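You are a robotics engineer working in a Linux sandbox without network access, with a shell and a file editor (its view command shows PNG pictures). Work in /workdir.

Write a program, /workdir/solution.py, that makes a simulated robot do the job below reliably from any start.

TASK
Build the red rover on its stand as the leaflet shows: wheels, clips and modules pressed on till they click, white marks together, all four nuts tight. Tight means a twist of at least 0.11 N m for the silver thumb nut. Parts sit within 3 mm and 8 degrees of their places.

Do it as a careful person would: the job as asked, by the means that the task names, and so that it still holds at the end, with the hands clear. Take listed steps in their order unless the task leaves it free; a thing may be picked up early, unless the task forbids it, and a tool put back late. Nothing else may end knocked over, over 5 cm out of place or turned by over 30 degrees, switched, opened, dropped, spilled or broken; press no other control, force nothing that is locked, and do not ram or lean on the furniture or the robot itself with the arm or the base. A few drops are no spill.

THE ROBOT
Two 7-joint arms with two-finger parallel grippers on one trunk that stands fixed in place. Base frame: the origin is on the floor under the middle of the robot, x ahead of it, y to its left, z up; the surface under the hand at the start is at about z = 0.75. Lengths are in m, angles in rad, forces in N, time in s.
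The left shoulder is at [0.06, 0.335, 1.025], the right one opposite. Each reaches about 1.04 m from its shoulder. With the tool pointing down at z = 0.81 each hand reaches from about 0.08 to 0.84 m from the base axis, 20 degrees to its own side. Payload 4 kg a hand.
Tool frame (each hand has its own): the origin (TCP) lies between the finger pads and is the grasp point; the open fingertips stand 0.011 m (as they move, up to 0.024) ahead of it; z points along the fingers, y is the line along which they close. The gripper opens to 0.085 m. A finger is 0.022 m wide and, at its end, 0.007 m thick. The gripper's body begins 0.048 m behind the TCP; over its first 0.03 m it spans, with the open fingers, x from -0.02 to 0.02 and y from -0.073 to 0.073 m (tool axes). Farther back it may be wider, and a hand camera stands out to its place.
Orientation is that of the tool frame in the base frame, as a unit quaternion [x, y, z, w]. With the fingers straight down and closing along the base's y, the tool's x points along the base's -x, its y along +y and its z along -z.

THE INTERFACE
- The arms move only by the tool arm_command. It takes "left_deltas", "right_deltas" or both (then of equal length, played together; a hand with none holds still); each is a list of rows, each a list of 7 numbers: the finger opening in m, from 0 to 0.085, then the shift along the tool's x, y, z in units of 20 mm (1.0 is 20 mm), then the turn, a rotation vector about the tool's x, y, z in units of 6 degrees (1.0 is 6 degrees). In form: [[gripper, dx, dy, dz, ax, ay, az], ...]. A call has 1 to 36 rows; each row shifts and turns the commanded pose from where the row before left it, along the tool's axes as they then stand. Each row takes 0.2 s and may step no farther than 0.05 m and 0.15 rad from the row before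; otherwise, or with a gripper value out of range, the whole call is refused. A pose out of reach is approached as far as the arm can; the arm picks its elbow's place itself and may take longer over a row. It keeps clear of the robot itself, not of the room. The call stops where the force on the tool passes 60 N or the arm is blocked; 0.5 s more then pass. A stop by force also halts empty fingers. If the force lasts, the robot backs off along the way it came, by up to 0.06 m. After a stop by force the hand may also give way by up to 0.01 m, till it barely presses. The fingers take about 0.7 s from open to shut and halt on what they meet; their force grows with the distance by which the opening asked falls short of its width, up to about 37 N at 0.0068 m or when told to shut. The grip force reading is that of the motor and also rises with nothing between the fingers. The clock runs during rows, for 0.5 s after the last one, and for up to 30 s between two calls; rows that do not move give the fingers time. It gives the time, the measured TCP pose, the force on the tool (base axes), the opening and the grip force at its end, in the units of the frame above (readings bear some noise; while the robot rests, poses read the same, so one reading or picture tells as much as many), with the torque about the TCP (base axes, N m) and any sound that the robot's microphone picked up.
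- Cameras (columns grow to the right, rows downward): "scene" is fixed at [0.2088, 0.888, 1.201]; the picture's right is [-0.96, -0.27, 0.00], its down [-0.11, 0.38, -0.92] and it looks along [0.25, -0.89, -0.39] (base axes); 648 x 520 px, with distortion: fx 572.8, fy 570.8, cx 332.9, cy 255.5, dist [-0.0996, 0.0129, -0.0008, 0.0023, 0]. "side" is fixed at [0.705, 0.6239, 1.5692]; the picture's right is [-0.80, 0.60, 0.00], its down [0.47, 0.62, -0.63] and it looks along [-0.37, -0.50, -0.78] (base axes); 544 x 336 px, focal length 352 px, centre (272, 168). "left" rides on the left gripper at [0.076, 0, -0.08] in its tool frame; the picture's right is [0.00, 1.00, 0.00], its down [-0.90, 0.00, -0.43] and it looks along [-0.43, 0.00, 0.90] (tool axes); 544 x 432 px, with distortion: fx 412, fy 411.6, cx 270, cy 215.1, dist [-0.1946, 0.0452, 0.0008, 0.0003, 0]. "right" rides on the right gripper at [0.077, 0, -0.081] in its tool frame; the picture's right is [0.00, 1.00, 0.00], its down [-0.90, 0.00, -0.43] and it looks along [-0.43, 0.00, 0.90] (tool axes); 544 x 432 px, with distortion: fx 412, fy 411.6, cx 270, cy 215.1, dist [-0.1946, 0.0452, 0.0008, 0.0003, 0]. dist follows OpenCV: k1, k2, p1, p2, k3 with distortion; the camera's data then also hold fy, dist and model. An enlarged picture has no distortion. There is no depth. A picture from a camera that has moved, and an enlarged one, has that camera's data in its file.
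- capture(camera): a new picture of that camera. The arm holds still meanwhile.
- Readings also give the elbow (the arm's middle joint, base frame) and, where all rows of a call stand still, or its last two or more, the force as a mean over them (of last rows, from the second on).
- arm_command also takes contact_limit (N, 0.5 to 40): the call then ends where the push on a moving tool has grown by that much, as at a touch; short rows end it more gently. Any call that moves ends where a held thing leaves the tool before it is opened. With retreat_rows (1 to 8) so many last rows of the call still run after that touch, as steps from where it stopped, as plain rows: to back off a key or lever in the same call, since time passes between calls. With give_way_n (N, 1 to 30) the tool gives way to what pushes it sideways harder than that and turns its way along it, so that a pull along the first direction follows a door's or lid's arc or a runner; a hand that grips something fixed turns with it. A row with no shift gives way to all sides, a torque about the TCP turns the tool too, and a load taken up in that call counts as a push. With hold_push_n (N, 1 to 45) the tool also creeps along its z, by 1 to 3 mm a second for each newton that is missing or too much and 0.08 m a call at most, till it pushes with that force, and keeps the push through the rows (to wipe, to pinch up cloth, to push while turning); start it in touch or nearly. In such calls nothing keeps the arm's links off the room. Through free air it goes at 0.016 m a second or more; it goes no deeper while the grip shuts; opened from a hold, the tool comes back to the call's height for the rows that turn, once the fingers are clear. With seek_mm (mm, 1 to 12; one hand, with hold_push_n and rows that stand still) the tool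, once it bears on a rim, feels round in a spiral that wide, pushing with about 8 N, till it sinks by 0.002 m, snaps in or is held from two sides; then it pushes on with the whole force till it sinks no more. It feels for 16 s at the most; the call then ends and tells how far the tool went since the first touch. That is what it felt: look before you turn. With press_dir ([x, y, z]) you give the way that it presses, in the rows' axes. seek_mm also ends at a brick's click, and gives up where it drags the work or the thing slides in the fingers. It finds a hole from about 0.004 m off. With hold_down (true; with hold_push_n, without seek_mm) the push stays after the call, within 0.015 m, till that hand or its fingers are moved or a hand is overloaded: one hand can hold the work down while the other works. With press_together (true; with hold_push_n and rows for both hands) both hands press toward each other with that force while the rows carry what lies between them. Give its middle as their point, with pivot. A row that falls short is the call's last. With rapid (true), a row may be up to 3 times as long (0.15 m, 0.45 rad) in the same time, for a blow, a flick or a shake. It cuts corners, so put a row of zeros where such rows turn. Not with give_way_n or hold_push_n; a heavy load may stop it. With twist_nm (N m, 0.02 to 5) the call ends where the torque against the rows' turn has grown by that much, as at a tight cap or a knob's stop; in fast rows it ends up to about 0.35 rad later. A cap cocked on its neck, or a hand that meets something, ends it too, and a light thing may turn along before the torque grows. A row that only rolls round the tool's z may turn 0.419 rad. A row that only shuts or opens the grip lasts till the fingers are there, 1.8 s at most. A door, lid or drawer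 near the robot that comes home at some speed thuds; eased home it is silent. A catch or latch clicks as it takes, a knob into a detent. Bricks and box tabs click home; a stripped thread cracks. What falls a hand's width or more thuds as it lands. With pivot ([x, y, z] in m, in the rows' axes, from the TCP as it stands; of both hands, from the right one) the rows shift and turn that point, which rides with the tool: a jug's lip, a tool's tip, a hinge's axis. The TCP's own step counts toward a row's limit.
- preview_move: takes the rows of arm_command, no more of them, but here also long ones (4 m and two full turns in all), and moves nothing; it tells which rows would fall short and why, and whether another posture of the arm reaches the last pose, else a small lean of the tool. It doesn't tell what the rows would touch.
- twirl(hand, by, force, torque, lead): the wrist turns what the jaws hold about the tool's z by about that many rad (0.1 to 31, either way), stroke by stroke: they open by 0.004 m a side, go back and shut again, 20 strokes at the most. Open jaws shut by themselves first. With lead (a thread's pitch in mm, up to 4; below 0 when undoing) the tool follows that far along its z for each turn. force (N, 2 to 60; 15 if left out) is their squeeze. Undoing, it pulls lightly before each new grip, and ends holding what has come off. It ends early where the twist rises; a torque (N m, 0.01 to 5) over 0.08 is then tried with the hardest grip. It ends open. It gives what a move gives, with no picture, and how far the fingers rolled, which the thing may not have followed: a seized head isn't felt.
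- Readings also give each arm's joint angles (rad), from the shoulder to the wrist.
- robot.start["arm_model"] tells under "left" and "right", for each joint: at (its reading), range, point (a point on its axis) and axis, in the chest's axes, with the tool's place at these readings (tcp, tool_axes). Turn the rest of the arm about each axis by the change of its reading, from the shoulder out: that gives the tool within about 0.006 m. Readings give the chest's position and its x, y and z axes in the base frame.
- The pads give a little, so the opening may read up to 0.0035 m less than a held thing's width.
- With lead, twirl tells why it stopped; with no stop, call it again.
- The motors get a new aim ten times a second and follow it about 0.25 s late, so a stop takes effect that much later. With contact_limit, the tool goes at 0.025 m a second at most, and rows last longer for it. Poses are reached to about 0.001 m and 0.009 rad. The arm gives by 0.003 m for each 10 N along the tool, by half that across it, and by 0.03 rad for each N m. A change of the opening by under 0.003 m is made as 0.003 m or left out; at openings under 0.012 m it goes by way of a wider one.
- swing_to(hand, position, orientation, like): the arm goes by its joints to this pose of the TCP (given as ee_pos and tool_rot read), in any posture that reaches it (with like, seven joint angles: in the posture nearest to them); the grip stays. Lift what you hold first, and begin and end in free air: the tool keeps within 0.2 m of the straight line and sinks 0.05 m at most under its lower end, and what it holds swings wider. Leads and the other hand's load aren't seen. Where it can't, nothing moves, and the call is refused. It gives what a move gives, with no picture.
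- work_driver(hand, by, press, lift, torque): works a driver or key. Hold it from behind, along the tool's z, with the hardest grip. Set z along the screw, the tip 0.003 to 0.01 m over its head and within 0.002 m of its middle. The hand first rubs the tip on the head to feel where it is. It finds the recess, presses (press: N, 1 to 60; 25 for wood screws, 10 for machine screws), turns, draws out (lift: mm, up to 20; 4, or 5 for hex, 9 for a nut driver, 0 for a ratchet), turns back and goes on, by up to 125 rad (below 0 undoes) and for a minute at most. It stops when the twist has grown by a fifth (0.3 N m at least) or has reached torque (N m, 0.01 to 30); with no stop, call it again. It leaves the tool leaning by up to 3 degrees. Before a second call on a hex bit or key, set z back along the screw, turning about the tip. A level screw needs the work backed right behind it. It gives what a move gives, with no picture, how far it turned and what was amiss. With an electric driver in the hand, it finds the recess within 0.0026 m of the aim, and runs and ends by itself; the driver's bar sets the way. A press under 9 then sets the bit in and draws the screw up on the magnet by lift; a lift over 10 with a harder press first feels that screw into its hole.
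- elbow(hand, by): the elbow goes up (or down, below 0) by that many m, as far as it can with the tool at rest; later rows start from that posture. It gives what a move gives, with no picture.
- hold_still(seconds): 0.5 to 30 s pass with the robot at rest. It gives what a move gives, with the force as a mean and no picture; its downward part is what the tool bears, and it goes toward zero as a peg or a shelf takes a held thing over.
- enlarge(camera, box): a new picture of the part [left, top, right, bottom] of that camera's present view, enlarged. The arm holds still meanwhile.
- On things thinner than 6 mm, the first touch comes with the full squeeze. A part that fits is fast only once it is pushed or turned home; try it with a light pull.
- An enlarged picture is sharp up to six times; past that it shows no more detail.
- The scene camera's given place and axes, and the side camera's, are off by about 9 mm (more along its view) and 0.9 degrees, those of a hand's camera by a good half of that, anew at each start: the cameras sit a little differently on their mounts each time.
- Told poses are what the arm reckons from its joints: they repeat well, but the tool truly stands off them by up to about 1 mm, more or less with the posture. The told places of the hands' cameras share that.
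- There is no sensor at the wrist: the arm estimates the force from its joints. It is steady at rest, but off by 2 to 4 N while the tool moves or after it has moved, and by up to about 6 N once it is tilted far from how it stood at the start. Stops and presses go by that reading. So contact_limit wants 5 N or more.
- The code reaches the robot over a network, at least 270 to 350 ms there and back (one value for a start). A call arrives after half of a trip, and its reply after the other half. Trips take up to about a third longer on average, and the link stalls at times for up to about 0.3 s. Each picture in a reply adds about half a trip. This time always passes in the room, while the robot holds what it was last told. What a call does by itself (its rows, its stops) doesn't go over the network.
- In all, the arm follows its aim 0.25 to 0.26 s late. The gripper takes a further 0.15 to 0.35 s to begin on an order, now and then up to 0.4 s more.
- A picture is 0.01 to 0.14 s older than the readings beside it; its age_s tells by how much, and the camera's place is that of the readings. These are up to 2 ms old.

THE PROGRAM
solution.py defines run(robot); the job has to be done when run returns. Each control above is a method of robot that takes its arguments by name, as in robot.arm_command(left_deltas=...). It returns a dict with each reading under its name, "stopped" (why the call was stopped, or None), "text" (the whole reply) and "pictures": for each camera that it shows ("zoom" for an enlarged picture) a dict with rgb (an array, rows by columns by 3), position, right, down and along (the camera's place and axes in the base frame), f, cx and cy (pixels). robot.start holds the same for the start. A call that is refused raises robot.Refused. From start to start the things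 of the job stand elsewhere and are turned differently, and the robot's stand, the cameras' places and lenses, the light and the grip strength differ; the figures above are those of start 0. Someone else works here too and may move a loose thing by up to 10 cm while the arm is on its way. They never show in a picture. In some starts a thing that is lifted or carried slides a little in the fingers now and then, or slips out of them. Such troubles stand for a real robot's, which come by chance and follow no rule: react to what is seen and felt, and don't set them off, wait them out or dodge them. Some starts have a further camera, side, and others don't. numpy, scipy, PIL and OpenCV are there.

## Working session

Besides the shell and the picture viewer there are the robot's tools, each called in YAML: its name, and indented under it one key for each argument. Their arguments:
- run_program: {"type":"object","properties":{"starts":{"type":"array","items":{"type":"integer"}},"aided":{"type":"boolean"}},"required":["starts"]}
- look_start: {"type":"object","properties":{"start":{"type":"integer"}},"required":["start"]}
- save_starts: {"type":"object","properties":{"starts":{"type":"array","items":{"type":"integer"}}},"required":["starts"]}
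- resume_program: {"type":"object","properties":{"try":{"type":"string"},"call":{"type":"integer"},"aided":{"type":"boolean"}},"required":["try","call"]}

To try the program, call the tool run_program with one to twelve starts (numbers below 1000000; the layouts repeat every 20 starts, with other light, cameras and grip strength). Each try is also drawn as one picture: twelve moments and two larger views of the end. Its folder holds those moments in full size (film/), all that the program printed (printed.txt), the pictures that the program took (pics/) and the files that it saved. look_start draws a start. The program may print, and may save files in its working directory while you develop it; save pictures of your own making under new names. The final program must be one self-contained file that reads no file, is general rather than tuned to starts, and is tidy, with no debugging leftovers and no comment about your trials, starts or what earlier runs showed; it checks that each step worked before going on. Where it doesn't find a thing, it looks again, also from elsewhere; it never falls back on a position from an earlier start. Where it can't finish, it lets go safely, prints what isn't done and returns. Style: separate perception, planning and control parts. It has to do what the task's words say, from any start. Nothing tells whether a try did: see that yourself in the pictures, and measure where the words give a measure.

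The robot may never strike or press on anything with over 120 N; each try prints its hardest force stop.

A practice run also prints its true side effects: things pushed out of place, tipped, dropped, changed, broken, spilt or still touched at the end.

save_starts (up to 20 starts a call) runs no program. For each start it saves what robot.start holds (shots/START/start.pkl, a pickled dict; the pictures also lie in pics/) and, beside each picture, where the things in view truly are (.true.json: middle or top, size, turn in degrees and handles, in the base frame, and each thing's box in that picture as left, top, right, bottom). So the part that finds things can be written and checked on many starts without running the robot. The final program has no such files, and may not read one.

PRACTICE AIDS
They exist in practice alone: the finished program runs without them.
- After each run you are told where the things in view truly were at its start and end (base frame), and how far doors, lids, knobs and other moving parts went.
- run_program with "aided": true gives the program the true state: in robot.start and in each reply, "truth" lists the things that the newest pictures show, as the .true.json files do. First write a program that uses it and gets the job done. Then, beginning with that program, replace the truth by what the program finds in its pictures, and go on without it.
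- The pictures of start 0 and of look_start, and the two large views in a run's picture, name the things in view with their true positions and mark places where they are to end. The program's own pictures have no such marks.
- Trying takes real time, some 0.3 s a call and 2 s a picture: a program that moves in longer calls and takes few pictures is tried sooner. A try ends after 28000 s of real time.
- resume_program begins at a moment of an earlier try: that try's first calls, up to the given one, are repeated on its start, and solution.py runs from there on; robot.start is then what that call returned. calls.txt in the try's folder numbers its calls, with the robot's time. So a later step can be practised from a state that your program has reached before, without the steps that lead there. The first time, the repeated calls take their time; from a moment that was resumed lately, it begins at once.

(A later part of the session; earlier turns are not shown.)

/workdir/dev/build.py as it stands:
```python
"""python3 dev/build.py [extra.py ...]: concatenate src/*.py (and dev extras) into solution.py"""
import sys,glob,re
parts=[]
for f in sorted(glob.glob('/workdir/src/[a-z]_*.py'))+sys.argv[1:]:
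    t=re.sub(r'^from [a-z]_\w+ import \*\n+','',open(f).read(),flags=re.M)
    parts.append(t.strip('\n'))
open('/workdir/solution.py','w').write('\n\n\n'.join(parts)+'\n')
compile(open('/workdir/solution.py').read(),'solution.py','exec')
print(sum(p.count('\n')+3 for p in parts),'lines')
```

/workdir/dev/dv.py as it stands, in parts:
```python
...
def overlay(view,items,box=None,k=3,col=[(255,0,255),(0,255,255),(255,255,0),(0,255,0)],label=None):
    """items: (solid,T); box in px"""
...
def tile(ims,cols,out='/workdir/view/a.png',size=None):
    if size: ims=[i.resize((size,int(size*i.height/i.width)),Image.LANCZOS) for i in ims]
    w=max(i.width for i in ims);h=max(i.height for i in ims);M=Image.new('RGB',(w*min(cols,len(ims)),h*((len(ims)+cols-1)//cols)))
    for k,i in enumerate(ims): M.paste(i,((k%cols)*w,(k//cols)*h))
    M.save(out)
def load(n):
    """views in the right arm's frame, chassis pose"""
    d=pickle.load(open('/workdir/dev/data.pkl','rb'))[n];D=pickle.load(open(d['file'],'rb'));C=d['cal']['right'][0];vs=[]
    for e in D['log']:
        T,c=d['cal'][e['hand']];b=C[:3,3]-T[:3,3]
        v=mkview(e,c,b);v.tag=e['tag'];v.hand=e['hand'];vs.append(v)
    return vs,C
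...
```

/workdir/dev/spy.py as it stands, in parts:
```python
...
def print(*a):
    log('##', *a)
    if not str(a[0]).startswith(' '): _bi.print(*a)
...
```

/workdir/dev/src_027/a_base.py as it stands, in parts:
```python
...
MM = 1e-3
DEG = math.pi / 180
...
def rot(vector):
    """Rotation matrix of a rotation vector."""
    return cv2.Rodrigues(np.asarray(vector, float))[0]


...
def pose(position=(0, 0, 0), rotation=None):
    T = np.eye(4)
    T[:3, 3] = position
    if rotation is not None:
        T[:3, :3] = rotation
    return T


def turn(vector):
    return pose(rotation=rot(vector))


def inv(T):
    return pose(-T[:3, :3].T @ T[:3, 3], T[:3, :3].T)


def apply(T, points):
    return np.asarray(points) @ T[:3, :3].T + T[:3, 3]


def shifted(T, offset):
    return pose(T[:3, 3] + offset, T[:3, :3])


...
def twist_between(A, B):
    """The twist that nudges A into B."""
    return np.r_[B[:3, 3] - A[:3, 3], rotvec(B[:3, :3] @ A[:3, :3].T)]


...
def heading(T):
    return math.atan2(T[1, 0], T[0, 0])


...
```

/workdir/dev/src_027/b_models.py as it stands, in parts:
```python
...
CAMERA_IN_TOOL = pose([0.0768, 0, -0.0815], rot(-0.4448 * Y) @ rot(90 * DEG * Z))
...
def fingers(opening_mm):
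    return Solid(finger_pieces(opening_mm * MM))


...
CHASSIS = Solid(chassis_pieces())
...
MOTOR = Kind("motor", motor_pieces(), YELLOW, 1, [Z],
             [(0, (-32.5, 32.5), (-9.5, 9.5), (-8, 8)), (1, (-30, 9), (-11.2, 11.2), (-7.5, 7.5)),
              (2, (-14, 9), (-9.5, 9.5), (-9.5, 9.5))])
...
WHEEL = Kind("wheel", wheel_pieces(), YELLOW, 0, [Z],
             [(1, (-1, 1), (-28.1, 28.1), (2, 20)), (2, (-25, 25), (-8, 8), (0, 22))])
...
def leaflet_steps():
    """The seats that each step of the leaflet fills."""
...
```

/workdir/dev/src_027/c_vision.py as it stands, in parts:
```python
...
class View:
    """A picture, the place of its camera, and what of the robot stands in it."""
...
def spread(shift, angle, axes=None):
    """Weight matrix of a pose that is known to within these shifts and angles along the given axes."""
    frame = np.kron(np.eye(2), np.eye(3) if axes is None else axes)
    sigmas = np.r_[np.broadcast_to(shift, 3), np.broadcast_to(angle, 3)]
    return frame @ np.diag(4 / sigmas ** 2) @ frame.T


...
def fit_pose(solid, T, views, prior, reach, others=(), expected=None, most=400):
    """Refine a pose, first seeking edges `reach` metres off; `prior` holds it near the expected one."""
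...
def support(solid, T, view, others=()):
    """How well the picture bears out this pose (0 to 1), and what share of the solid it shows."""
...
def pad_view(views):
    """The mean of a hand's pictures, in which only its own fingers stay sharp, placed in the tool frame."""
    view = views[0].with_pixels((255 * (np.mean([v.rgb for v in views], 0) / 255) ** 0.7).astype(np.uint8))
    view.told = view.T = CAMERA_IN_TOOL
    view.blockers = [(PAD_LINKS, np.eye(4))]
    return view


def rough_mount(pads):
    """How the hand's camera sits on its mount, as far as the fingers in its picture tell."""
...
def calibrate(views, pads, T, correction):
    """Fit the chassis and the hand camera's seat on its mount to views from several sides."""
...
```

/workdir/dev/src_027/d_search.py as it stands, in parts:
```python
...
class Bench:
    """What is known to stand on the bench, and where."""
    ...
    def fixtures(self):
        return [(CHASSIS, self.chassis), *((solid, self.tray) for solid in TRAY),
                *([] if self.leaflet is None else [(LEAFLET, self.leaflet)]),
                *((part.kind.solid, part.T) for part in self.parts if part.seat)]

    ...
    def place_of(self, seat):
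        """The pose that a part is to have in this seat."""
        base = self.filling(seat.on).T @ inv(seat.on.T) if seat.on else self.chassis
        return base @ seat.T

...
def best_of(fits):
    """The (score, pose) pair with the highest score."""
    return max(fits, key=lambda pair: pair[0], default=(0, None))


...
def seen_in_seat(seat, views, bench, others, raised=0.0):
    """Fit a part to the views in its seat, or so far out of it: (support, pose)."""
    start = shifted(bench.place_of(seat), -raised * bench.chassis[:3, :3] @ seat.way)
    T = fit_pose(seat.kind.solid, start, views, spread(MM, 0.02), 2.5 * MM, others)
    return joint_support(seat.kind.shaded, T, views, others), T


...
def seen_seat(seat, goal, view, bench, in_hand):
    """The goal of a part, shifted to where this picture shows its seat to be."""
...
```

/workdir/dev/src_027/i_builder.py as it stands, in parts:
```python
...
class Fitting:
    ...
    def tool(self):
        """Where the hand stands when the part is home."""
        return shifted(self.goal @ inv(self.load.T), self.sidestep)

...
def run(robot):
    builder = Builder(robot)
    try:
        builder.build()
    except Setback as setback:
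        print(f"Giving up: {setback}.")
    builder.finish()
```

```bash
cd /workdir && cat dev/spy.py | head -150; cat dev/mk.py; cat dev/lg.sh; cat dev/dv.py | head -50
```

```text
# ---- development harness (never part of the final program) ----
import pickle as _pk, time as _tm, traceback as _tb, base64 as _b64, builtins as _bi
np.set_printoptions(precision=1, suppress=True, linewidth=200)
_LOG = open('log.txt', 'w', buffering=1)
_FITS = open('fits.pkl', 'wb')
def log(*a): _bi.print(*a, file=_LOG)
def print(*a):
    log('##', *a)
    if not str(a[0]).startswith(' '): _bi.print(*a)
def _tl(T): return '%.0f' % (math.acos(min(1, -T[2, 2])) / DEG) + ('^' if T[2, 0] > .1 else 'v' if T[2, 0] < -.1 else '')
def _short(s):
    return re.sub(r'; the commanded pose.*| \((left|right) hand\)', '', s).replace('the force on the tool changed by as much as was asked', 'TOUCH')
class Spy:
    def __init__(self, robot, n0=0):
        self._r, self.n, self.start, self.Refused, self.pics = robot, n0, robot.start, robot.Refused, 0
    def __getattr__(self, name):
        f = getattr(self._r, name)
        def call(**k):
            side = k.get('hand') or k.get('camera') or ('left' if 'left_deltas' in k else 'right')
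            self.n += 1
            try: r = f(**k)
            except self.Refused as x:
                log(self.n, name, side, 'REFUSED', str(x)[:200]); raise
            opts = {a: (np.round(np.array(b, float), 2).tolist()) for a, b in k.items() if a not in ('hand', 'camera', 'position', 'orientation', 'like') and 'deltas' not in a}
            s = ''
            if name == 'arm_command':
                rows = np.array(k[side + '_deltas']); s = 'x%d op%.0f d%s ' % (len(rows), rows[0, 0] / MM, rows[:, 1:4].sum(0) * 20)
            if side + '_ee_pos' in r:
                s += 't%.0f p%s F%s w%.1f g%.0f' % (r['clock'], np.array(r[side + '_ee_pos']) / MM, np.array(r[side + '_wrist_force']), r[side + '_grip_width'] / MM, r[side + '_grip_force'])
            extra = [l for l in r['text'].split('\n') if l.strip() and not l.startswith(('clock', 'left_', 'right_', 'chest', 'left joints', 'right joints')) and l != r['stopped']] if name != 'capture' else []
            if name == 'capture': self.pics += 1; s += 'pic%d' % self.pics
            if name != 'hold_still' or extra: log(self.n, name[:5], side[0].upper(), s, opts or '', _short(r['stopped'] or ''), ' / '.join(extra)[:400])
            return r
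        return call
def _keep(tag, view, items):
    v = view.with_pixels(view.rgb)
    v.__class__ = _Plain; d = dict(v.__dict__)
    d['blockers'] = [(next(o for o in range(90) if fingers(o) is s), T) for s, T in view.blockers]
    if tag == 'pic': view.no = SPY.n; d['rgb'] = cv2.imencode('.png', d['rgb'])[1]
    else: d['rgb'] = None
    _pk.dump((tag, view.no, d, items), _FITS); _FITS.flush()
class _Plain: pass
def _wrap():
    g = globals()
    def sight_(kind, T, view, *a, f=sight):
        r = f(kind, T, view, *a); log('   sight', kind.name, '%.2f' % r[0], twist_between(T, r[1]) * 1e3); _keep('sight', view, [(kind.name, T), (kind.name, r[1])]); return r
    def held_(kind, T, view, tool, width, f=sight_held):
        r = f(kind, T, view, tool, width); log('   held', kind.name, '%.2f' % r[0], 'tool axes', (twist_between(T, r[1]).reshape(2, 3) @ tool[:3, :3]).ravel() * 1e3); _keep('held', view, [(kind.name, T), (kind.name, r[1])]); return r
    def seat_(seat, goal, view, *a, f=seen_seat):
        r = f(seat, goal, view, *a); log('   seat', twist_between(goal, r) * 1e3); return r
    def in_seat(seat, views, bench, others, raised=0.0, f=seen_in_seat):
        r = f(seat, views, bench, others, raised)
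        if not raised: log('   inspect', seat.kind.name, '%.2f' % r[0], twist_between(bench.place_of(seat), r[1]) * 1e3); _keep('inspect', views[-1], [(seat.kind.name, r[1])])
        return r
    def tray(views, bench, f=tray_motion):
        r = f(views, bench)
        if not np.allclose(r, np.eye(4)): log('   TRAY', twist_between(bench.chassis, r @ bench.chassis) * 1e3)
        return r
    def parts(kind, count, views, bench, centre, radius, any_rest=False, levels=(None,), f=find_parts):
        t = _tm.time(); r = f(kind, count, views, bench, centre, radius, any_rest, levels)
        log('   find', kind.name, 'any' * any_rest, 'near' * (radius < 1), 'ROVER' * (len(levels) > 1), *['| %.2f %s up%s' % (s, apply(T, kind.solid.middle) / MM, T[2, :3]) for s, T in r], '%.0fs' % (_tm.time() - t)); return r
    def ident(kind, T, views, bench, f=identify_at):
        t = _tm.time(); s, F = r = f(kind, T, views, bench)
        log('   close', kind.name, len(views), '%.2f' % s, *([] if F is None else [apply(F, kind.solid.middle) / MM, 'up', F[2, :3]]), '%.0fs' % (_tm.time() - t))
        if F is not None: _keep('close', views[-1], [(kind.name, F)])
        return r
    g.update(identify_at=ident)
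    g.update(seen_in_seat=in_seat, tray_motion=tray, find_parts=parts)
    g.update(sight=sight_, sight_held=held_, seen_seat=seat_)
    def next_move(self, seats, f=Planner.next_move):
        _save(); t = _tm.time(); m = f(self, seats)
        if m.cost < math.inf: log(f"=== {m.part.kind.name} {'seat %s' % (m.seat.T[:3, 3] / MM) if m.seat else 'STAGE'} {'RL'[m.hand]} cost {m.cost:.1f} w{m.width/MM:.0f} open{np.array(m.openings)/MM} {_tl(m.start@m.grip)}>{_tl(m.goal@m.grip)} from {m.start[:3,3]/MM} to {m.goal[:3,3]/MM} ({_tm.time()-t:.0f}s)")
        return m
    Planner.next_move = next_move
    def move(self, *goals, f=Arm.move, **k):
        r = f(self, *goals, **k); e = twist_between(goals[-1], self.T) * 1e3
        if k or np.abs(e[:3]).max() > 1.5: log('      err', e)
        return r
    Arm.move = move
    for name in ('lay', 'press', 'set_on_thread'):
        def home(self, f=getattr(Fitting, name)):
            r = f(self); log('   FIT', self.seat.kind.name, r, 'missing %.1f' % (self.missing / MM), 'off', (self.arm.T[:3, 3] - self.tool[:3, 3]) / MM); return r
        setattr(Fitting, name, home)
    def holding_poses(self, chain, hand, f=Planner.holding_poses):
        Ts = f(self, chain, hand)
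        for T in Ts[:1] if len(hand) > 1 else (): log('   holder z', T[:3, 2] * 10, 'x', T[:3, 0] * 10, 'gap %.0f' % (1e3 * min(s.distance(apply(inv(W) @ T, BODY_CLOUD)).min() for s, W in hand)))
        return Ts
    Planner.holding_poses = holding_poses
    def report(self, setback, f=Builder.report):
        f(self, setback); self.fails = getattr(self, 'fails', 0) + 1
        if self.fails >= FAILS: raise SystemExit
    Builder.report = report
    def capture(self, f=Arm.capture):
        v = f(self); _keep('pic', v, []); return v
    Arm.capture = capture
_STATES = {}
def _save():
    B = BUILDER; seats = [s for st in B.steps for s in st]; b = B.bench
    _STATES[SPY.n] = dict(chassis=b.chassis, tray=b.tray, leaflet=b.leaflet, centre=B.scout.centre,
        parts=[dict(p.__dict__, kind=p.kind.name, seat=seats.index(p.seat) if p.seat else None) for p in b.parts],
        arms=[dict(correction=a.correction, bias=a.bias, opening=a.opening, parked=a.parked) for a in B.scout.arms], start={k: v for k, v in START.items() if k in ('arm_model', 'chest position', 'chest axes')})
    _pk.dump(_STATES, open('states.pkl', 'wb'))
def _restore(B, S):
    seats = [s for st in B.steps for s in st]; b = B.scout.bench = Bench(S['chassis']); b.tray, b.leaflet, B.scout.centre = S['tray'], S['leaflet'], S['centre']
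    for p, d in zip(b.parts, S['parts']): p.__dict__.update(d, kind=p.kind, seat=None if d['seat'] is None else seats[d['seat']])
    for a, d in zip(B.scout.arms, S['arms']): a.__dict__.update(d); a.note(SPY.start)
    B.scout.planner = Planner(b, [a.chain for a in B.scout.arms])
FAILS = 2
RESUME = None
_run = run
def run(robot):
    global SPY, START, Builder, red_spot
    S = RESUME and _pk.loads(_b64.b64decode(RESUME[1]))
    SPY = Spy(robot, RESUME[0] if S else 0); _wrap()
    if S:
        SPY.start = {'pictures': {}, **S['start'], **robot._r.hold_still(seconds=.5)} if False else {'pictures': {}, **SPY.hold_still(seconds=.5), **S['start']}
        red_spot = lambda views: S['centre']
    START = SPY.start
    class B(Builder):
        def __init__(self, robot):
            global BUILDER
            super().__init__(robot); BUILDER = self
            if S: _restore(self, S)
    Builder = B
    t = _tm.time()
    try: _run(SPY)
    except BaseException:
        log(_tb.format_exc()); _bi.print('CRASH', _tb.format_exc()[-400:])
    finally:
        import resource; log('real %.0f s, cpu %.0f s, rss %.0f' % (_tm.time() - t, _tm.process_time(), resource.getrusage(0).ru_maxrss / 1e3))
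"""python3 dev/mk.py [run_folder call] [extra.py]: dev build, optionally resuming from a saved state"""
import sys,subprocess,pickle,base64,glob
a=sys.argv[1:];extra=[x for x in a if x.endswith('.py')];a=[x for x in a if not x.endswith('.py')]
subprocess.run(['python3','/workdir/dev/build.py','/workdir/dev/spy.py',*extra],check=True)
if a:
    S=pickle.load(open(glob.glob(f'/workdir/runs/{a[0]}*/states.pkl')[0],'rb'));n=int(a[1])
    assert n in S,sorted(S)
    t=open('/workdir/solution.py').read().replace('RESUME = None',f'RESUME = ({n}, "{base64.b64encode(pickle.dumps(S[n])).decode()}")')
    open('/workdir/solution.py','w').write(t)
#!/bin/bash
# lg.sh run [from_call [to_call]] : condensed log
awk -v a=${2:-0} -v b=${3:-99999} '/^[0-9]+ /{n=$1} n>=a && n<=b' /workdir/runs/$1*/log.txt | grep -v "swing [LR] t.*g[0-9]* *$\|op85 .*g0 *$\|captu\|^      err" | sed -E "s/'(hold_push_n|press_dir|contact_limit|seek_mm)'/\1/g; s/arm_c //; s/ +/ /g; s/press_dir: \[[^]]*\]//; s/it sank and bears again, or is held from two sides/SANK/; s/tool went since the first touch/went/" | cut -c1-${W:-230}
import sys,pickle,time,glob,json;sys.path[:0]=['/workdir']
import importlib
from solution import *
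from PIL import Image,ImageDraw
np.set_printoptions(precision=3,suppress=True,linewidth=200)
def overlay(view,items,box=None,k=3,col=[(255,0,255),(0,255,255),(255,255,0),(0,255,0)],label=None):
    """items: (solid,T); box in px"""
    im=Image.fromarray(view.rgb)
    if box is None: box=(0,0,*view.size)
    box=[int(b) for b in box]
    im=im.crop(box);im=im.resize((int(im.width*k),int(im.height*k)),Image.BICUBIC);d=ImageDraw.Draw(im)
    for i,(s,T) in enumerate(items):
        o=outline_of(s,T,view,most=600)
        for p in (view.project(apply(T,o.points))-box[:2]+.5)*k: d.ellipse([p[0]-.8,p[1]-.8,p[0]+.8,p[1]+.8],fill=col[i%len(col)])
    if label: d.text((3,3),label,fill=(255,0,255))
    return im
def around(view,solid,T,pad=.012):
    c=apply(T,solid.middle);p=view.project(c);r=(solid.radius+pad)*view.scale(c);return (p[0]-r,p[1]-r,p[0]+r,p[1]+r)
def tile(ims,cols,out='/workdir/view/a.png',size=None):
    if size: ims=[i.resize((size,int(size*i.height/i.width)),Image.LANCZOS) for i in ims]
    w=max(i.width for i in ims);h=max(i.height for i in ims);M=Image.new('RGB',(w*min(cols,len(ims)),h*((len(ims)+cols-1)//cols)))
    for k,i in enumerate(ims): M.paste(i,((k%cols)*w,(k//cols)*h))
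    M.save(out)
def load(n):
    """views in the right arm's frame, chassis pose"""
    d=pickle.load(open('/workdir/dev/data.pkl','rb'))[n];D=pickle.load(open(d['file'],'rb'));C=d['cal']['right'][0];vs=[]
    for e in D['log']:
        T,c=d['cal'][e['hand']];b=C[:3,3]-T[:3,3]
        v=mkview(e,c,b);v.tag=e['tag'];v.hand=e['hand'];vs.append(v)
    return vs,C
def truth(n): return json.load(open(f'/workdir/shots/{n%20}/pics/000_scene.true.json'))['things']
def ortho(vs,C,level,xr=(-260,260),yr=(-600,600),res=.8):
    xs,ys=np.arange(*xr,res)*MM,np.arange(*yr,res)*MM
    g=apply(C,np.stack([*np.meshgrid(xs,ys,indexing='ij'),np.full((len(xs),len(ys)),level)],-1));st=[]
    for v in vs:
        p=v.project(g).astype(np.float32);im=cv2.remap(v.rgb,p[...,0],p[...,1],cv2.INTER_LINEAR).astype(np.float32)
        ok=v.inside(p)&~((p[...,1]>270)&(np.abs(p[...,0]-272)>110));im[~ok]=np.nan;st.append(im)
    return np.array(st)
def mkview(e,c=None,b=0):
    R=(View(e['pic']).told@inv(CAMERA_IN_TOOL))[:3,:3];T=pose(e['T'][:3,3]+b,R)
    return View(e['pic'],apply(T,CAMERA_IN_TOOL[:3,3]),c,[(fingers(85),T)])
def state(run,n=None):
    """bench, chains, steps from a dev run's saved state"""
    A=pickle.load(open(glob.glob(f'/workdir/runs/{run}*/states.pkl')[0],'rb'));S=A[max(A) if n is None else n]
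    steps=leaflet_steps();seats=[s for st in steps for s in st];b=Bench(S['chassis']);b.tray,b.leaflet=S['tray'],S['leaflet']
    for p,d in zip(b.parts,S['parts']): p.__dict__.update(d,kind=p.kind,seat=None if d['seat'] is None else seats[d['seat']])
    st=S['start'];chains=[Chain(st['arm_model'][s],pose(st['chest position'],np.transpose(st['chest axes']))) for s in('right','left')]
    return b,chains,steps
KINDS={k.name:k for k in KIT}
def fits(run,lo=0,hi=1e9):
```

```bash
cd /workdir && export OMP_NUM_THREADS=1 && cat > dev/plain.py <<'EOF'
"""calibrated views of a plain run (no log), in the frame of the right camera"""
from dv import *
import os
def plain_views(run):
    fs=[f for f in glob.glob(f'/workdir/runs/{run}/pics/*.png') if not os.path.basename(f).startswith('000')];V={}
    for f in sorted(fs,key=lambda p:int(os.path.basename(p).split('_')[0])):
        j=json.load(open(f[:-3]+'json'));j['rgb']=np.array(Image.open(f).convert('RGB'));v=View(j);n,v.side=os.path.basename(f)[:-4].split('_');V[int(n)]=v
        v.tool=v.told@inv(CAMERA_IN_TOOL);v.blockers=[(fingers(85),v.tool)]
    n=int(run.split('start')[1])%20;C0=pickle.load(open(f'/workdir/dev/seen{n+20 if n in(1,2,3) else n}.pkl','rb'))[-1];C=None
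    for side in('right','left'):
        mine=[v for v in V.values() if v.side==side];vs=mine[:4];pads=pad_view(vs);m=rough_mount(pads)
        for v in vs: v.T=v.told@m
        c=fit_pose(CHASSIS,C0,vs,spread([0.02,0.02,0.01],[0.002,0.002,0.1]),0.01);c,corr=calibrate(vs,pads,c,m)
        C=c if C is None else C;b=C[:3,3]-c[:3,3]
        for v in mine: v.T=shifted(v.told@corr,b);v.tool=shifted(v.tool,b);v.blockers=[(fingers(85),v.tool)]
    return V,C
EOF
cd dev && cat > t57.py <<'EOF'
from plain import *
V,C=plain_views('027_start124');b=Bench(C);steps=leaflet_steps()
print('chassis',C[:3,3]/MM,heading(C)/DEG)
for s in steps[0]+steps[1]:
    p=next(p for p in b.parts if p.kind is s.kind and not p.seat);p.T,p.seat=b.place_of(s),s
for s in steps[2]: print('seat',b.place_of(s)[:3,3]/MM)
seat=min(steps[2],key=lambda s:b.place_of(s)[1,3]);G=b.place_of(seat);ims=[]
for n in (349,353):
    v=V[n];v.blockers=[(fingers(56),v.tool)];print(n,'tool',v.tool[:3,3]/MM,v.tool[:3,2],'eye',v.eye/MM)
    best=[]
    for dz in np.arange(-.012,.05,.004):
      for dy in (-.014,):
        T0=shifted(G,[0,dy,dz]);pads=[(fingers(54),v.tool)]
        T=fit_pose(WHEEL.shaded,T0,[v],spread(4*MM,.05),4*MM,pads);best.append((support(WHEEL.shaded,T,v,pads)[0],T))
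    s,T=best_of(best);print(' wheel %.2f'%s,(T[:3,3]-G[:3,3])/MM,'axis',T[:3,2],'in tool',(inv(v.tool)@T)[:3,3]/MM)
    g=seen_seat(seat,G,v,b,[(WHEEL.solid,T)]);print(' seat',twist_between(G,g)*1e3)
    ims.append(overlay(v,[(WHEEL.shaded,T),(CHASSIS,C),(MOTOR.solid,b.place_of(seat.on))],k=1.5))
for n in (228,):
    print('motor',[ (round(x[0],2),twist_between(b.place_of(s),x[1])*1e3) for s in steps[0] for x in [seen_in_seat(s,[V[n]],b,b.fixtures()[:0])]])
for n in (378,381,384): print(n,'chassis',twist_between(C,fit_pose(CHASSIS,C,[V[n]],spread([.005,.005,.8*MM],[.002,.002,.006]),3*MM))*1e3)
tile(ims,2)
EOF
python3 t57.py
```

```text
chassis [410.184  20.641 780.26 ] -179.9327687471291
seat [465.107  86.699 791.495]
seat [465.262 -45.301 791.414]
349 tool [464.092 -88.351 834.507] [-0.     0.71  -0.704] eye [ 457.254 -190.065  834.155]
 wheel 0.67 [ -1.2   -15.267  30.603] axis [ 0.004 -1.    -0.013] in tool [-10.678   0.066  28.529]
 seat [-0.144  0.069  0.429 -0.021  0.099  0.026]
353 tool [462.414 -83.997 805.34 ] [ 0.007  0.702 -0.712] eye [ 455.024 -185.669  806.201]
 wheel 0.66 [ -2.653 -11.505   1.11 ] axis [-0.004 -1.     0.001] in tool [-10.376   0.042  28.213]
 seat [-0.011 -0.01  -0.041  0.003 -0.016  0.003]
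motor [(0.6, array([-0.239,  0.181,  0.202,  1.419, -1.29 , -1.813])), (0.46, array([-0.243, -0.394,  0.285, -6.428, -6.858, -6.436]))]
378 chassis [ 1.281 -0.391  0.079 -0.288 -0.395  5.56 ]
381 chassis [ 0.875 -0.94   0.116 -0.409  0.097  5.445]
384 chassis [ 0.197  0.028  0.044 -0.545 -0.111  6.633]
```

View /workdir/view/a.png

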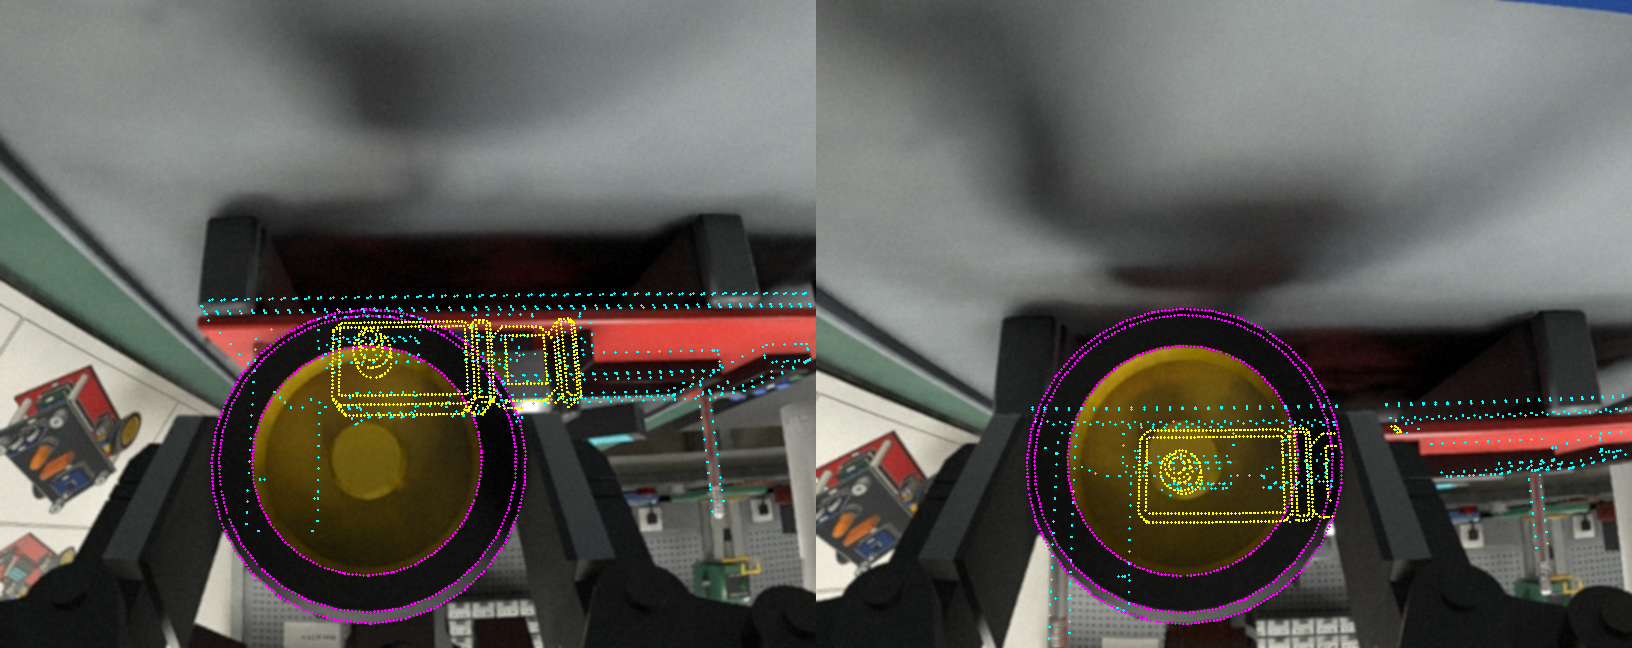

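```bash
cd /workdir/dev && export OMP_NUM_THREADS=1 && cat > t58.py <<'EOF'
from plain import *
V,C=plain_views('027_start124');b=Bench(C);ims=[]
for n,w in ((349,[-1.2,-15.3,30.6]),(353,[-2.65,-11.5,1.1])):
    v=V[n];W=pose(np.array([465.26,-45.3,791.4])*MM+np.array(w)*MM,rot(90*DEG*X));oth=[(fingers(54),v.tool),(WHEEL.solid,W)];v.blockers=[]
    best=[]
    for roll in np.arange(-2,9,1.5):
      for piv in (0.0,.05):
        P=pose(apply(C,[0,-piv,0]));T0=P@turn(-roll*DEG*X)@inv(P)@C
        T=fit_pose(CHASSIS,T0,[v],spread(3*MM,.03),3*MM,oth,most=600);best.append((support(CHASSIS,T,v,oth)[0],T))
    s,T=best_of(best);print(n,'%.2f'%s,'nominal %.2f'%support(CHASSIS,C,v,oth)[0],twist_between(C,T)*1e3)
    ims+=[overlay(v,[(CHASSIS,T)],box=(100,120,544,400),k=1.8),overlay(v,[],box=(100,120,544,400),k=1.8)]
tile(ims,2)
EOF
python3 t58.py; sed -n '/^def tray_pieces/,/^def [a-s]/p;/^STAND_FRONT/p' ../src/b_models.py | head -40; grep -n "STAND_FRONT\|CONTROLLER_SEAT" ../src/*.py
```

```text
349 0.50 nominal 0.15 [  0.132  -0.473   2.369 -34.766   0.518   2.347]
353 0.45 nominal 0.20 [  0.381  -0.633   2.464 -39.955  -0.826   4.31 ]
../src/b_models.py:67:CONTROLLER_SEAT, BEACON_SEAT, SONAR_SEAT = -52, 42, 83
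../src/b_models.py:69:TRAY_HALF, TRAY_LEVEL, BENCH_LEVEL, BENCH_FRONT, STAND_FRONT = (140, 420), -25.4, -30.4, 183, 49
../src/b_models.py:134:    pieces += socket(CONTROLLER_SEAT, 20.4, 25.4, 2.4, 6, LEAD_IN, GREY)
../src/b_models.py:294:        self.steadied = self.sideways or at[0] > STAND_FRONT
../src/b_models.py:312:              for kind, x in ((BEACON, BEACON_SEAT), (SONAR, SONAR_SEAT), (CONTROLLER, CONTROLLER_SEAT)))]
../src/f_grips.py:380:        point = apply(self.bench.top()[1], CONTROLLER_SEAT * MM * X)
```

View /workdir/view/a.png

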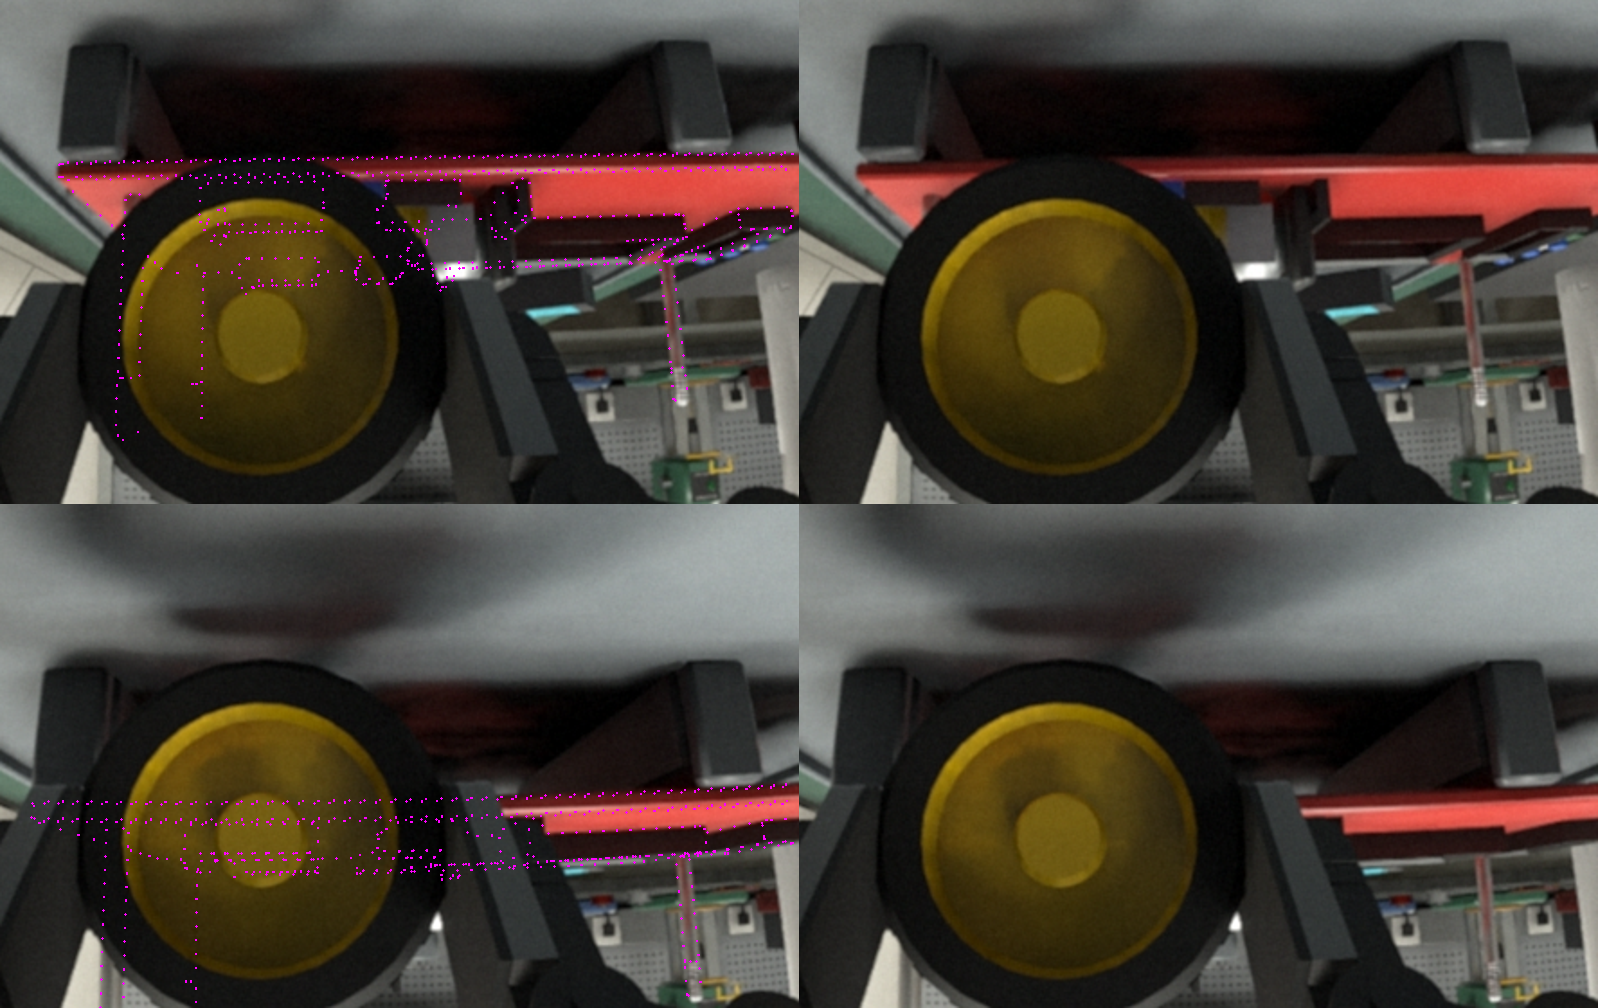

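```bash
cd /workdir/dev && export OMP_NUM_THREADS=1 && cat > t59.py <<'EOF'
from plain import *
V,C=plain_views('027_start124');b=Bench(C);ims=[];steps=leaflet_steps()
oth=[(s.kind.solid,b.place_of(s)) for s in steps[0]+steps[1]]
for n in (254,258,267,275,287,295,299,314,317,329,375):
    v=V[n];best=[]
    for roll in (-2,0,2):
        P=pose(apply(C,[0,-.063*np.sign(roll),0]));T0=P@turn(-roll*DEG*X)@inv(P)@C
        T=fit_pose(CHASSIS,T0,[v],spread(2*MM,.02),3*MM,oth,most=600);best.append((support(CHASSIS,T,v,oth)[0],T))
    s,T=best_of(best);print(n,'%.2f'%s,'nominal %.2f'%support(CHASSIS,C,v,oth)[0],np.round(twist_between(C,T)*1e3,1),'tool',np.round(v.tool[:3,3]/MM))
    if n>290: ims+=[overlay(v,[(CHASSIS,C)],k=.98,label=str(n))]
tile(ims,3)
EOF
python3 t59.py; sed -n '264,296p' ../runs/027_start124/calls.txt | sed 's/arm_command/cmd/;s/hold_still/still/' | tr '\n' ';'
```

```text
254 0.61 nominal 0.56 [ 0.6  0.   1.4  5.8 -2.9 -3.1] tool [446.  66. 897.]
258 0.57 nominal 0.52 [ 0.4 -0.2  0.3 -0.3 -2.4 -3. ] tool [446. 220. 857.]
267 0.00 nominal 0.00 [ 0.  -0.   2.2 34.9  0.  -0. ] tool [365. 543. 833.]
275 0.00 nominal 0.00 [ 0.  -0.   2.2 34.9  0.  -0. ] tool [394. 520. 863.]
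287 0.40 nominal 0.36 [-0.1 -0.1  2.1 22.2  0.5 -4.7] tool [446.  -1. 850.]
295 0.61 nominal 0.19 [  0.5  -1.5   1.9 -31.3   3.8  -1. ] tool [447.  -0. 903.]
299 0.00 nominal 0.00 [ 0.  -0.   2.2 34.9  0.  -0. ] tool [ 349. -125.  857.]
314 0.40 nominal 0.20 [  1.   -0.5   2.1 -32.3  -0.1   1.2] tool [465. 126. 832.]
317 0.13 nominal 0.06 [  0.7  -0.3   2.4 -25.9   1.9  10.9] tool [466. 126. 803.]
329 0.49 nominal 0.12 [  0.7  -0.9   2.4 -30.   -0.   -0.6] tool [467. 111. 878.]
375 0.54 nominal 0.27 [  0.8  -0.6   2.8 -32.   -8.1   8.5] tool [447. -25. 887.]
264 723.6 s cmd;265 724.7 s cmd;266 727.6 s cmd;267 729.8 s cmd;268 731.6 s cmd;269 743.3 s swing_to;270 744.6 s cmd;271 746.6 s cmd;272 751.5 s swing_to;273 752.7 s cmd;274 754.5 s cmd;275 757.0 s cmd;276 758.3 s still;277 758.6 s capture;278 760.3 s cmd;279 761.6 s still;280 762.0 s capture;281 763.9 s cmd;282 765.9 s cmd;283 768.0 s cmd;284 769.2 s swing_to;285 770.3 s swing_to;286 771.6 s cmd;287 776.4 s swing_to;288 777.8 s cmd;289 779.2 s cmd;290 780.6 s cmd;291 781.9 s still;292 782.2 s capture;293 786.9 s swing_to;294 788.9 s cmd;295 793.2 s swing_to;296 794.5 s still;
```

View /workdir/view/a.png

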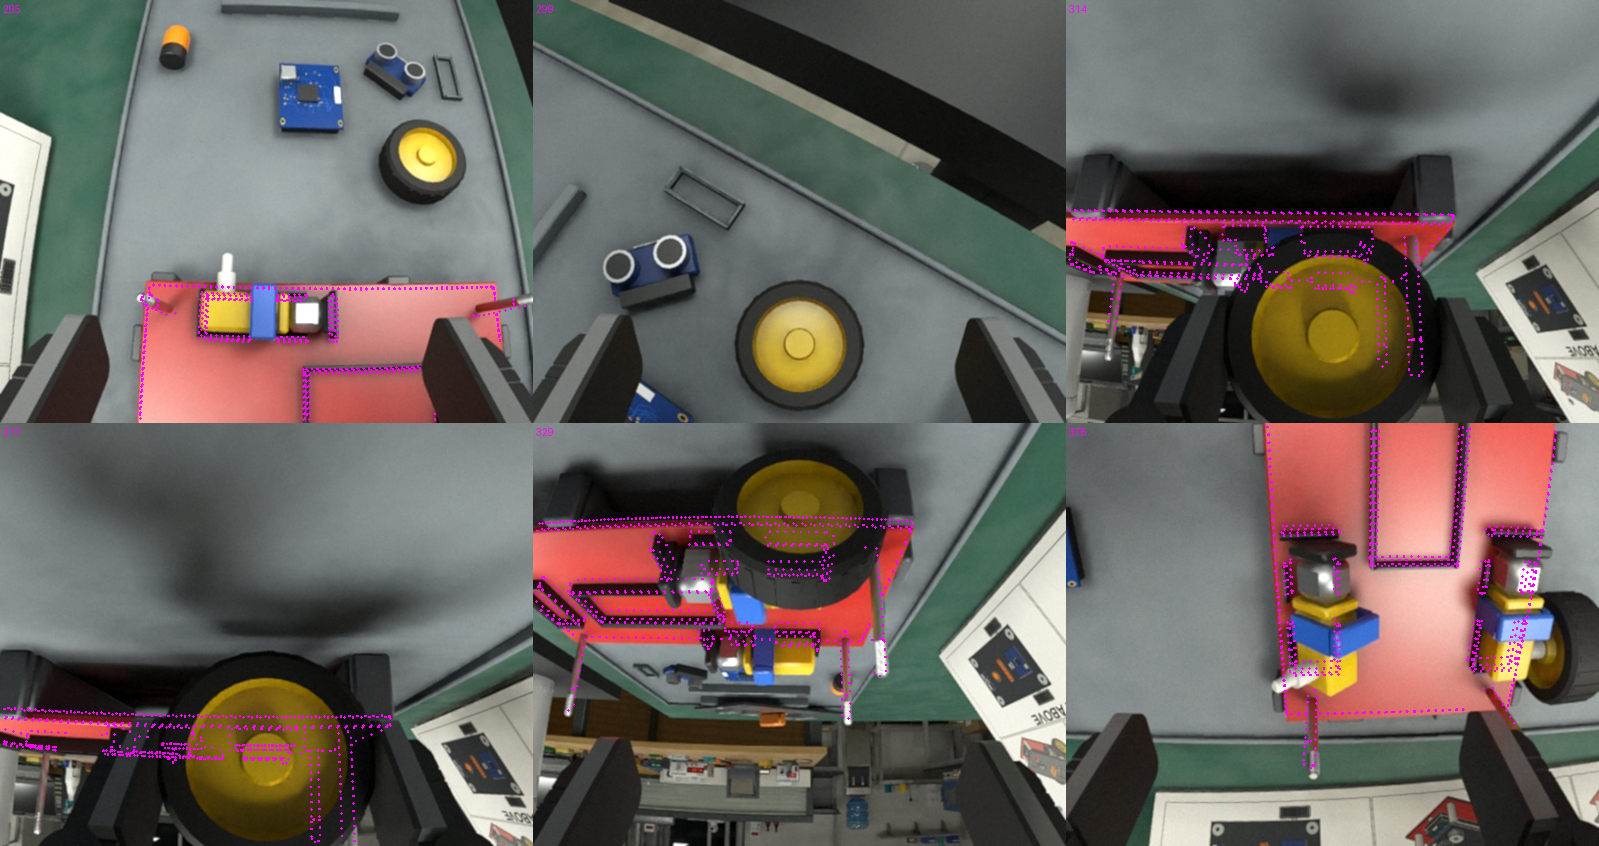

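```bash
cd /workdir/dev && export OMP_NUM_THREADS=1 && sed -n '200,262p' ../runs/027_start124/calls.txt | sed 's/arm_command/cmd/;s/hold_still/still/' | tr '\n' ';'; cat > t59.py <<'EOF'
from plain import *
V,C=plain_views('027_start124');b=Bench(C);ims=[];steps=leaflet_steps()
for n in (228,254,284,287,295,378):
    v=V[n];print(n,v.tool[:3,3]/MM,v.tool[:3,2],v.tool[:3,1])
    ims+=[overlay(v,[(CHASSIS,C)],k=.98,label=str(n))]
tile(ims,3)
for n in (378,381,384,388,412,501,504,712,774,780):
    v=V[n];best=[]
    for roll in (-2,0,2):
        P=pose(apply(C,[0,-.063*np.sign(roll),0]));T0=P@turn(-roll*DEG*X)@inv(P)@C
        T=fit_pose(CHASSIS,T0,[v],spread(2*MM,.02),3*MM,[],most=600);best.append((support(CHASSIS,T,v,[])[0],T))
    s,T=best_of(best);print(n,'%.2f'%s,'nominal %.2f'%support(CHASSIS,C,v,[])[0],np.round(twist_between(C,T)*1e3,1),'tool',np.round(v.tool[:3,3]/MM))
EOF
python3 t59.py; sed -n 60,112p ../src/b_models.py
```

```text
200 591.0 s capture;201 593.1 s cmd;202 594.1 s cmd;203 597.0 s cmd;204 598.6 s cmd;205 600.4 s cmd;206 603.1 s swing_to;207 604.2 s cmd;208 605.5 s still;209 605.8 s capture;210 607.4 s cmd;211 608.8 s still;212 609.1 s capture;213 610.6 s cmd;214 612.5 s cmd;215 614.5 s cmd;216 615.6 s swing_to;217 617.0 s cmd;218 618.3 s cmd;219 620.4 s cmd;220 621.7 s still;221 622.0 s capture;222 638.9 s swing_to;223 640.2 s still;224 640.5 s capture;225 642.8 s cmd;226 643.9 s cmd;227 646.8 s cmd;228 648.4 s cmd;229 649.8 s cmd;230 661.5 s swing_to;231 662.6 s cmd;232 664.0 s still;233 664.3 s capture;234 667.1 s cmd;235 668.7 s cmd;236 670.1 s cmd;237 672.0 s cmd;238 680.2 s swing_to;239 681.5 s still;240 681.9 s capture;241 684.3 s cmd;242 685.4 s cmd;243 688.2 s cmd;244 689.9 s cmd;245 691.5 s cmd;246 695.9 s swing_to;247 699.9 s swing_to;248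 701.2 s still;249 701.5 s capture;250 703.4 s cmd;251 704.7 s still;252 705.0 s capture;253 706.5 s cmd;254 708.7 s cmd;255 709.8 s swing_to;256 711.5 s cmd;257 712.7 s cmd;258 714.5 s cmd;259 715.9 s still;260 716.1 s capture;261 719.9 s swing_to;262 721.2 s still;228 [446.555  66.331 890.653] [ 0.001 -0.001 -1.   ] [ 0.004  1.    -0.001]
254 [445.558  66.28  897.491] [ 0.018  0.    -1.   ] [ 0.002 -1.    -0.   ]
284 [446.254  -1.306 879.426] [ 0.006 -0.71  -0.704] [-1.    -0.005 -0.003]
287 [446.066  -0.563 850.245] [-0.003 -0.713 -0.702] [-1.    -0.005  0.008]
295 [446.947  -0.399 903.225] [-0.002 -0.708 -0.706] [-1.    -0.008  0.01 ]
378 [ 394.216  -25.294 1025.482] [-0.13   0.001 -0.991] [-0.005  1.     0.002]
378 0.55 nominal 0.39 [  0.9  -0.3   2.4 -37.2  -9.8   6.8] tool [ 394.  -25. 1025.]
381 0.58 nominal 0.37 [  1.   -0.4   2.3 -31.7  -9.4   7.5] tool [ 446.   27. 1026.]
384 0.54 nominal 0.49 [  0.9  -0.1   1.9 -30.5  -7.    9.9] tool [ 499.  -25. 1026.]
388 0.47 nominal 0.20 [  0.8  -0.7   2.5 -33.5  -9.9   7.9] tool [430. -14. 920.]
412 0.48 nominal 0.20 [  0.9  -0.4   2.8 -30.4  -9.3   6.1] tool [447. -15. 885.]
501 0.29 nominal 0.21 [  0.6   0.1   2.4 -29.7  -6.7   6.3] tool [ 394.   -3. 1025.]
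504 0.42 nominal 0.24 [  1.   -2.2   2.8 -46.2  -7.1   9.1] tool [ 447.   49. 1026.]
712 0.47 nominal 0.16 [  0.6  -1.8   2.6 -24.5   8.8  11.1] tool [447. -25. 870.]
774 0.00 nominal 0.00 [ 0.  -0.   2.2 34.9  0.  -0. ] tool [487. 223. 892.]
780 0.06 nominal 0.05 [ -0.1   0.5  -0.6  -1.7 -12.7 -14. ] tool [528. 229. 891.]
    box((30, 80), (-48, 48), (-166, -131), WHITE)])
WRIST = Solid([disc(50, (-355, -133), WHITE, sides=10)])

LEAD_IN = (1.45, 1.55)
STUDS = [(x, y) for x in (-86, 86) for y in (-48, 48)]
MOTOR_SEAT, CLIP_SEAT, AXLE = (-33.5, 46, 11.2), (-36, 46, 0), (-55, 66, 11.2)
BATTERY_SEAT, LINE_SEAT = 22, 82
CONTROLLER_SEAT, BEACON_SEAT, SONAR_SEAT = -52, 42, 83
SPACER_LENGTH, DECK_THICKNESS, STUD_HEIGHT = 42, 4, 54.4
TRAY_HALF, TRAY_LEVEL, BENCH_LEVEL, BENCH_FRONT, STAND_FRONT = (140, 420), -25.4, -30.4, 183, 49


def mark(x, half_y, top):
    return box(x, (-half_y, half_y), (top - 0.3, top + 0.2), WHITE)


def chassis_pieces():
    pieces = [box((-100, 100), (-63, 63), (-4, 0), RED, 0.5), mark((92.4, 96.7), 6.1, 0)]
    pieces += socket(BATTERY_SEAT, 34.4, 17.4, 2.4, 6.9, LEAD_IN, BLACK)
    pieces += socket(LINE_SEAT, 6.4, 22.4, 2.4, 5.9, LEAD_IN, BLACK)
    x, y, _ = MOTOR_SEAT
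    for side, end in itertools.product((-1, 1), repeat=2):
        pieces.append(wall(0, x + end * 33, x + end * 35.9, (side * (y - 12.4), side * (y + 12.4)), 8.6,
                           LEAD_IN, BLACK))
        pieces += [wall(1, side * y + end * 9.8, side * y + end * 12.4, span, 5.7, LEAD_IN, BLACK)
                   for span in ((x - 33, -42.9), (-29.1, -13.1))]
    for at in STUDS:
        pieces += [disc(2.35, (0, 41.2), GREY, at=(*at, 0), sides=16),
                   lathe([(2.5, 41.2), (2.5, 52.7), (1.5, STUD_HEIGHT)], STEEL, at=(*at, 0), sides=16)]
    return pieces


def motor_pieces():
    at = (AXLE[0] - MOTOR_SEAT[0], 0, 0)
    return [box((-32.5, 4.6), (-11.2, 11.2), (-9.5, 9.5), YELLOW, 2),
            box((4.5, 9.5), (-11.2, 11.2), (-9.5, 9.5), YELLOW, 1.1),
            box((9.5, 27.5), (-10.4, 10.4), (-8.6, 8.6), STEEL, 3.8),
            box((27.5, 32.5), (-11.2, 11.2), (-9.5, 9.5), BLACK, 1.1),
            disc(4.6, (9.5, 19.6), WHITE, at=at, sides=16),
            lathe([(2.7, 19.6), (2.7, 28.4), (1.7, 29.5)], WHITE, at=at, sides=16)]


def clip_pieces():
    legs = [wall(1, s * 9.8, s * 12.8, (-6, 6), 0, (1.25, 2), BLUE, foot=-23)[0] * (1, 1, -1) for s in (-1, 1)]
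    return [box((-6, 6), (-12.8, 12.8), (23, 28), BLUE, 1.1)] + [(leg, BLUE) for leg in legs]


def wheel_pieces():
    return [lathe([(26, 0), (28.1, 2.4), (28.1, 19.6), (26, 22)], BLACK, sides=32),
            disc(20, (-0.02, 22.02), YELLOW, sides=32)]


def battery_pieces():
```

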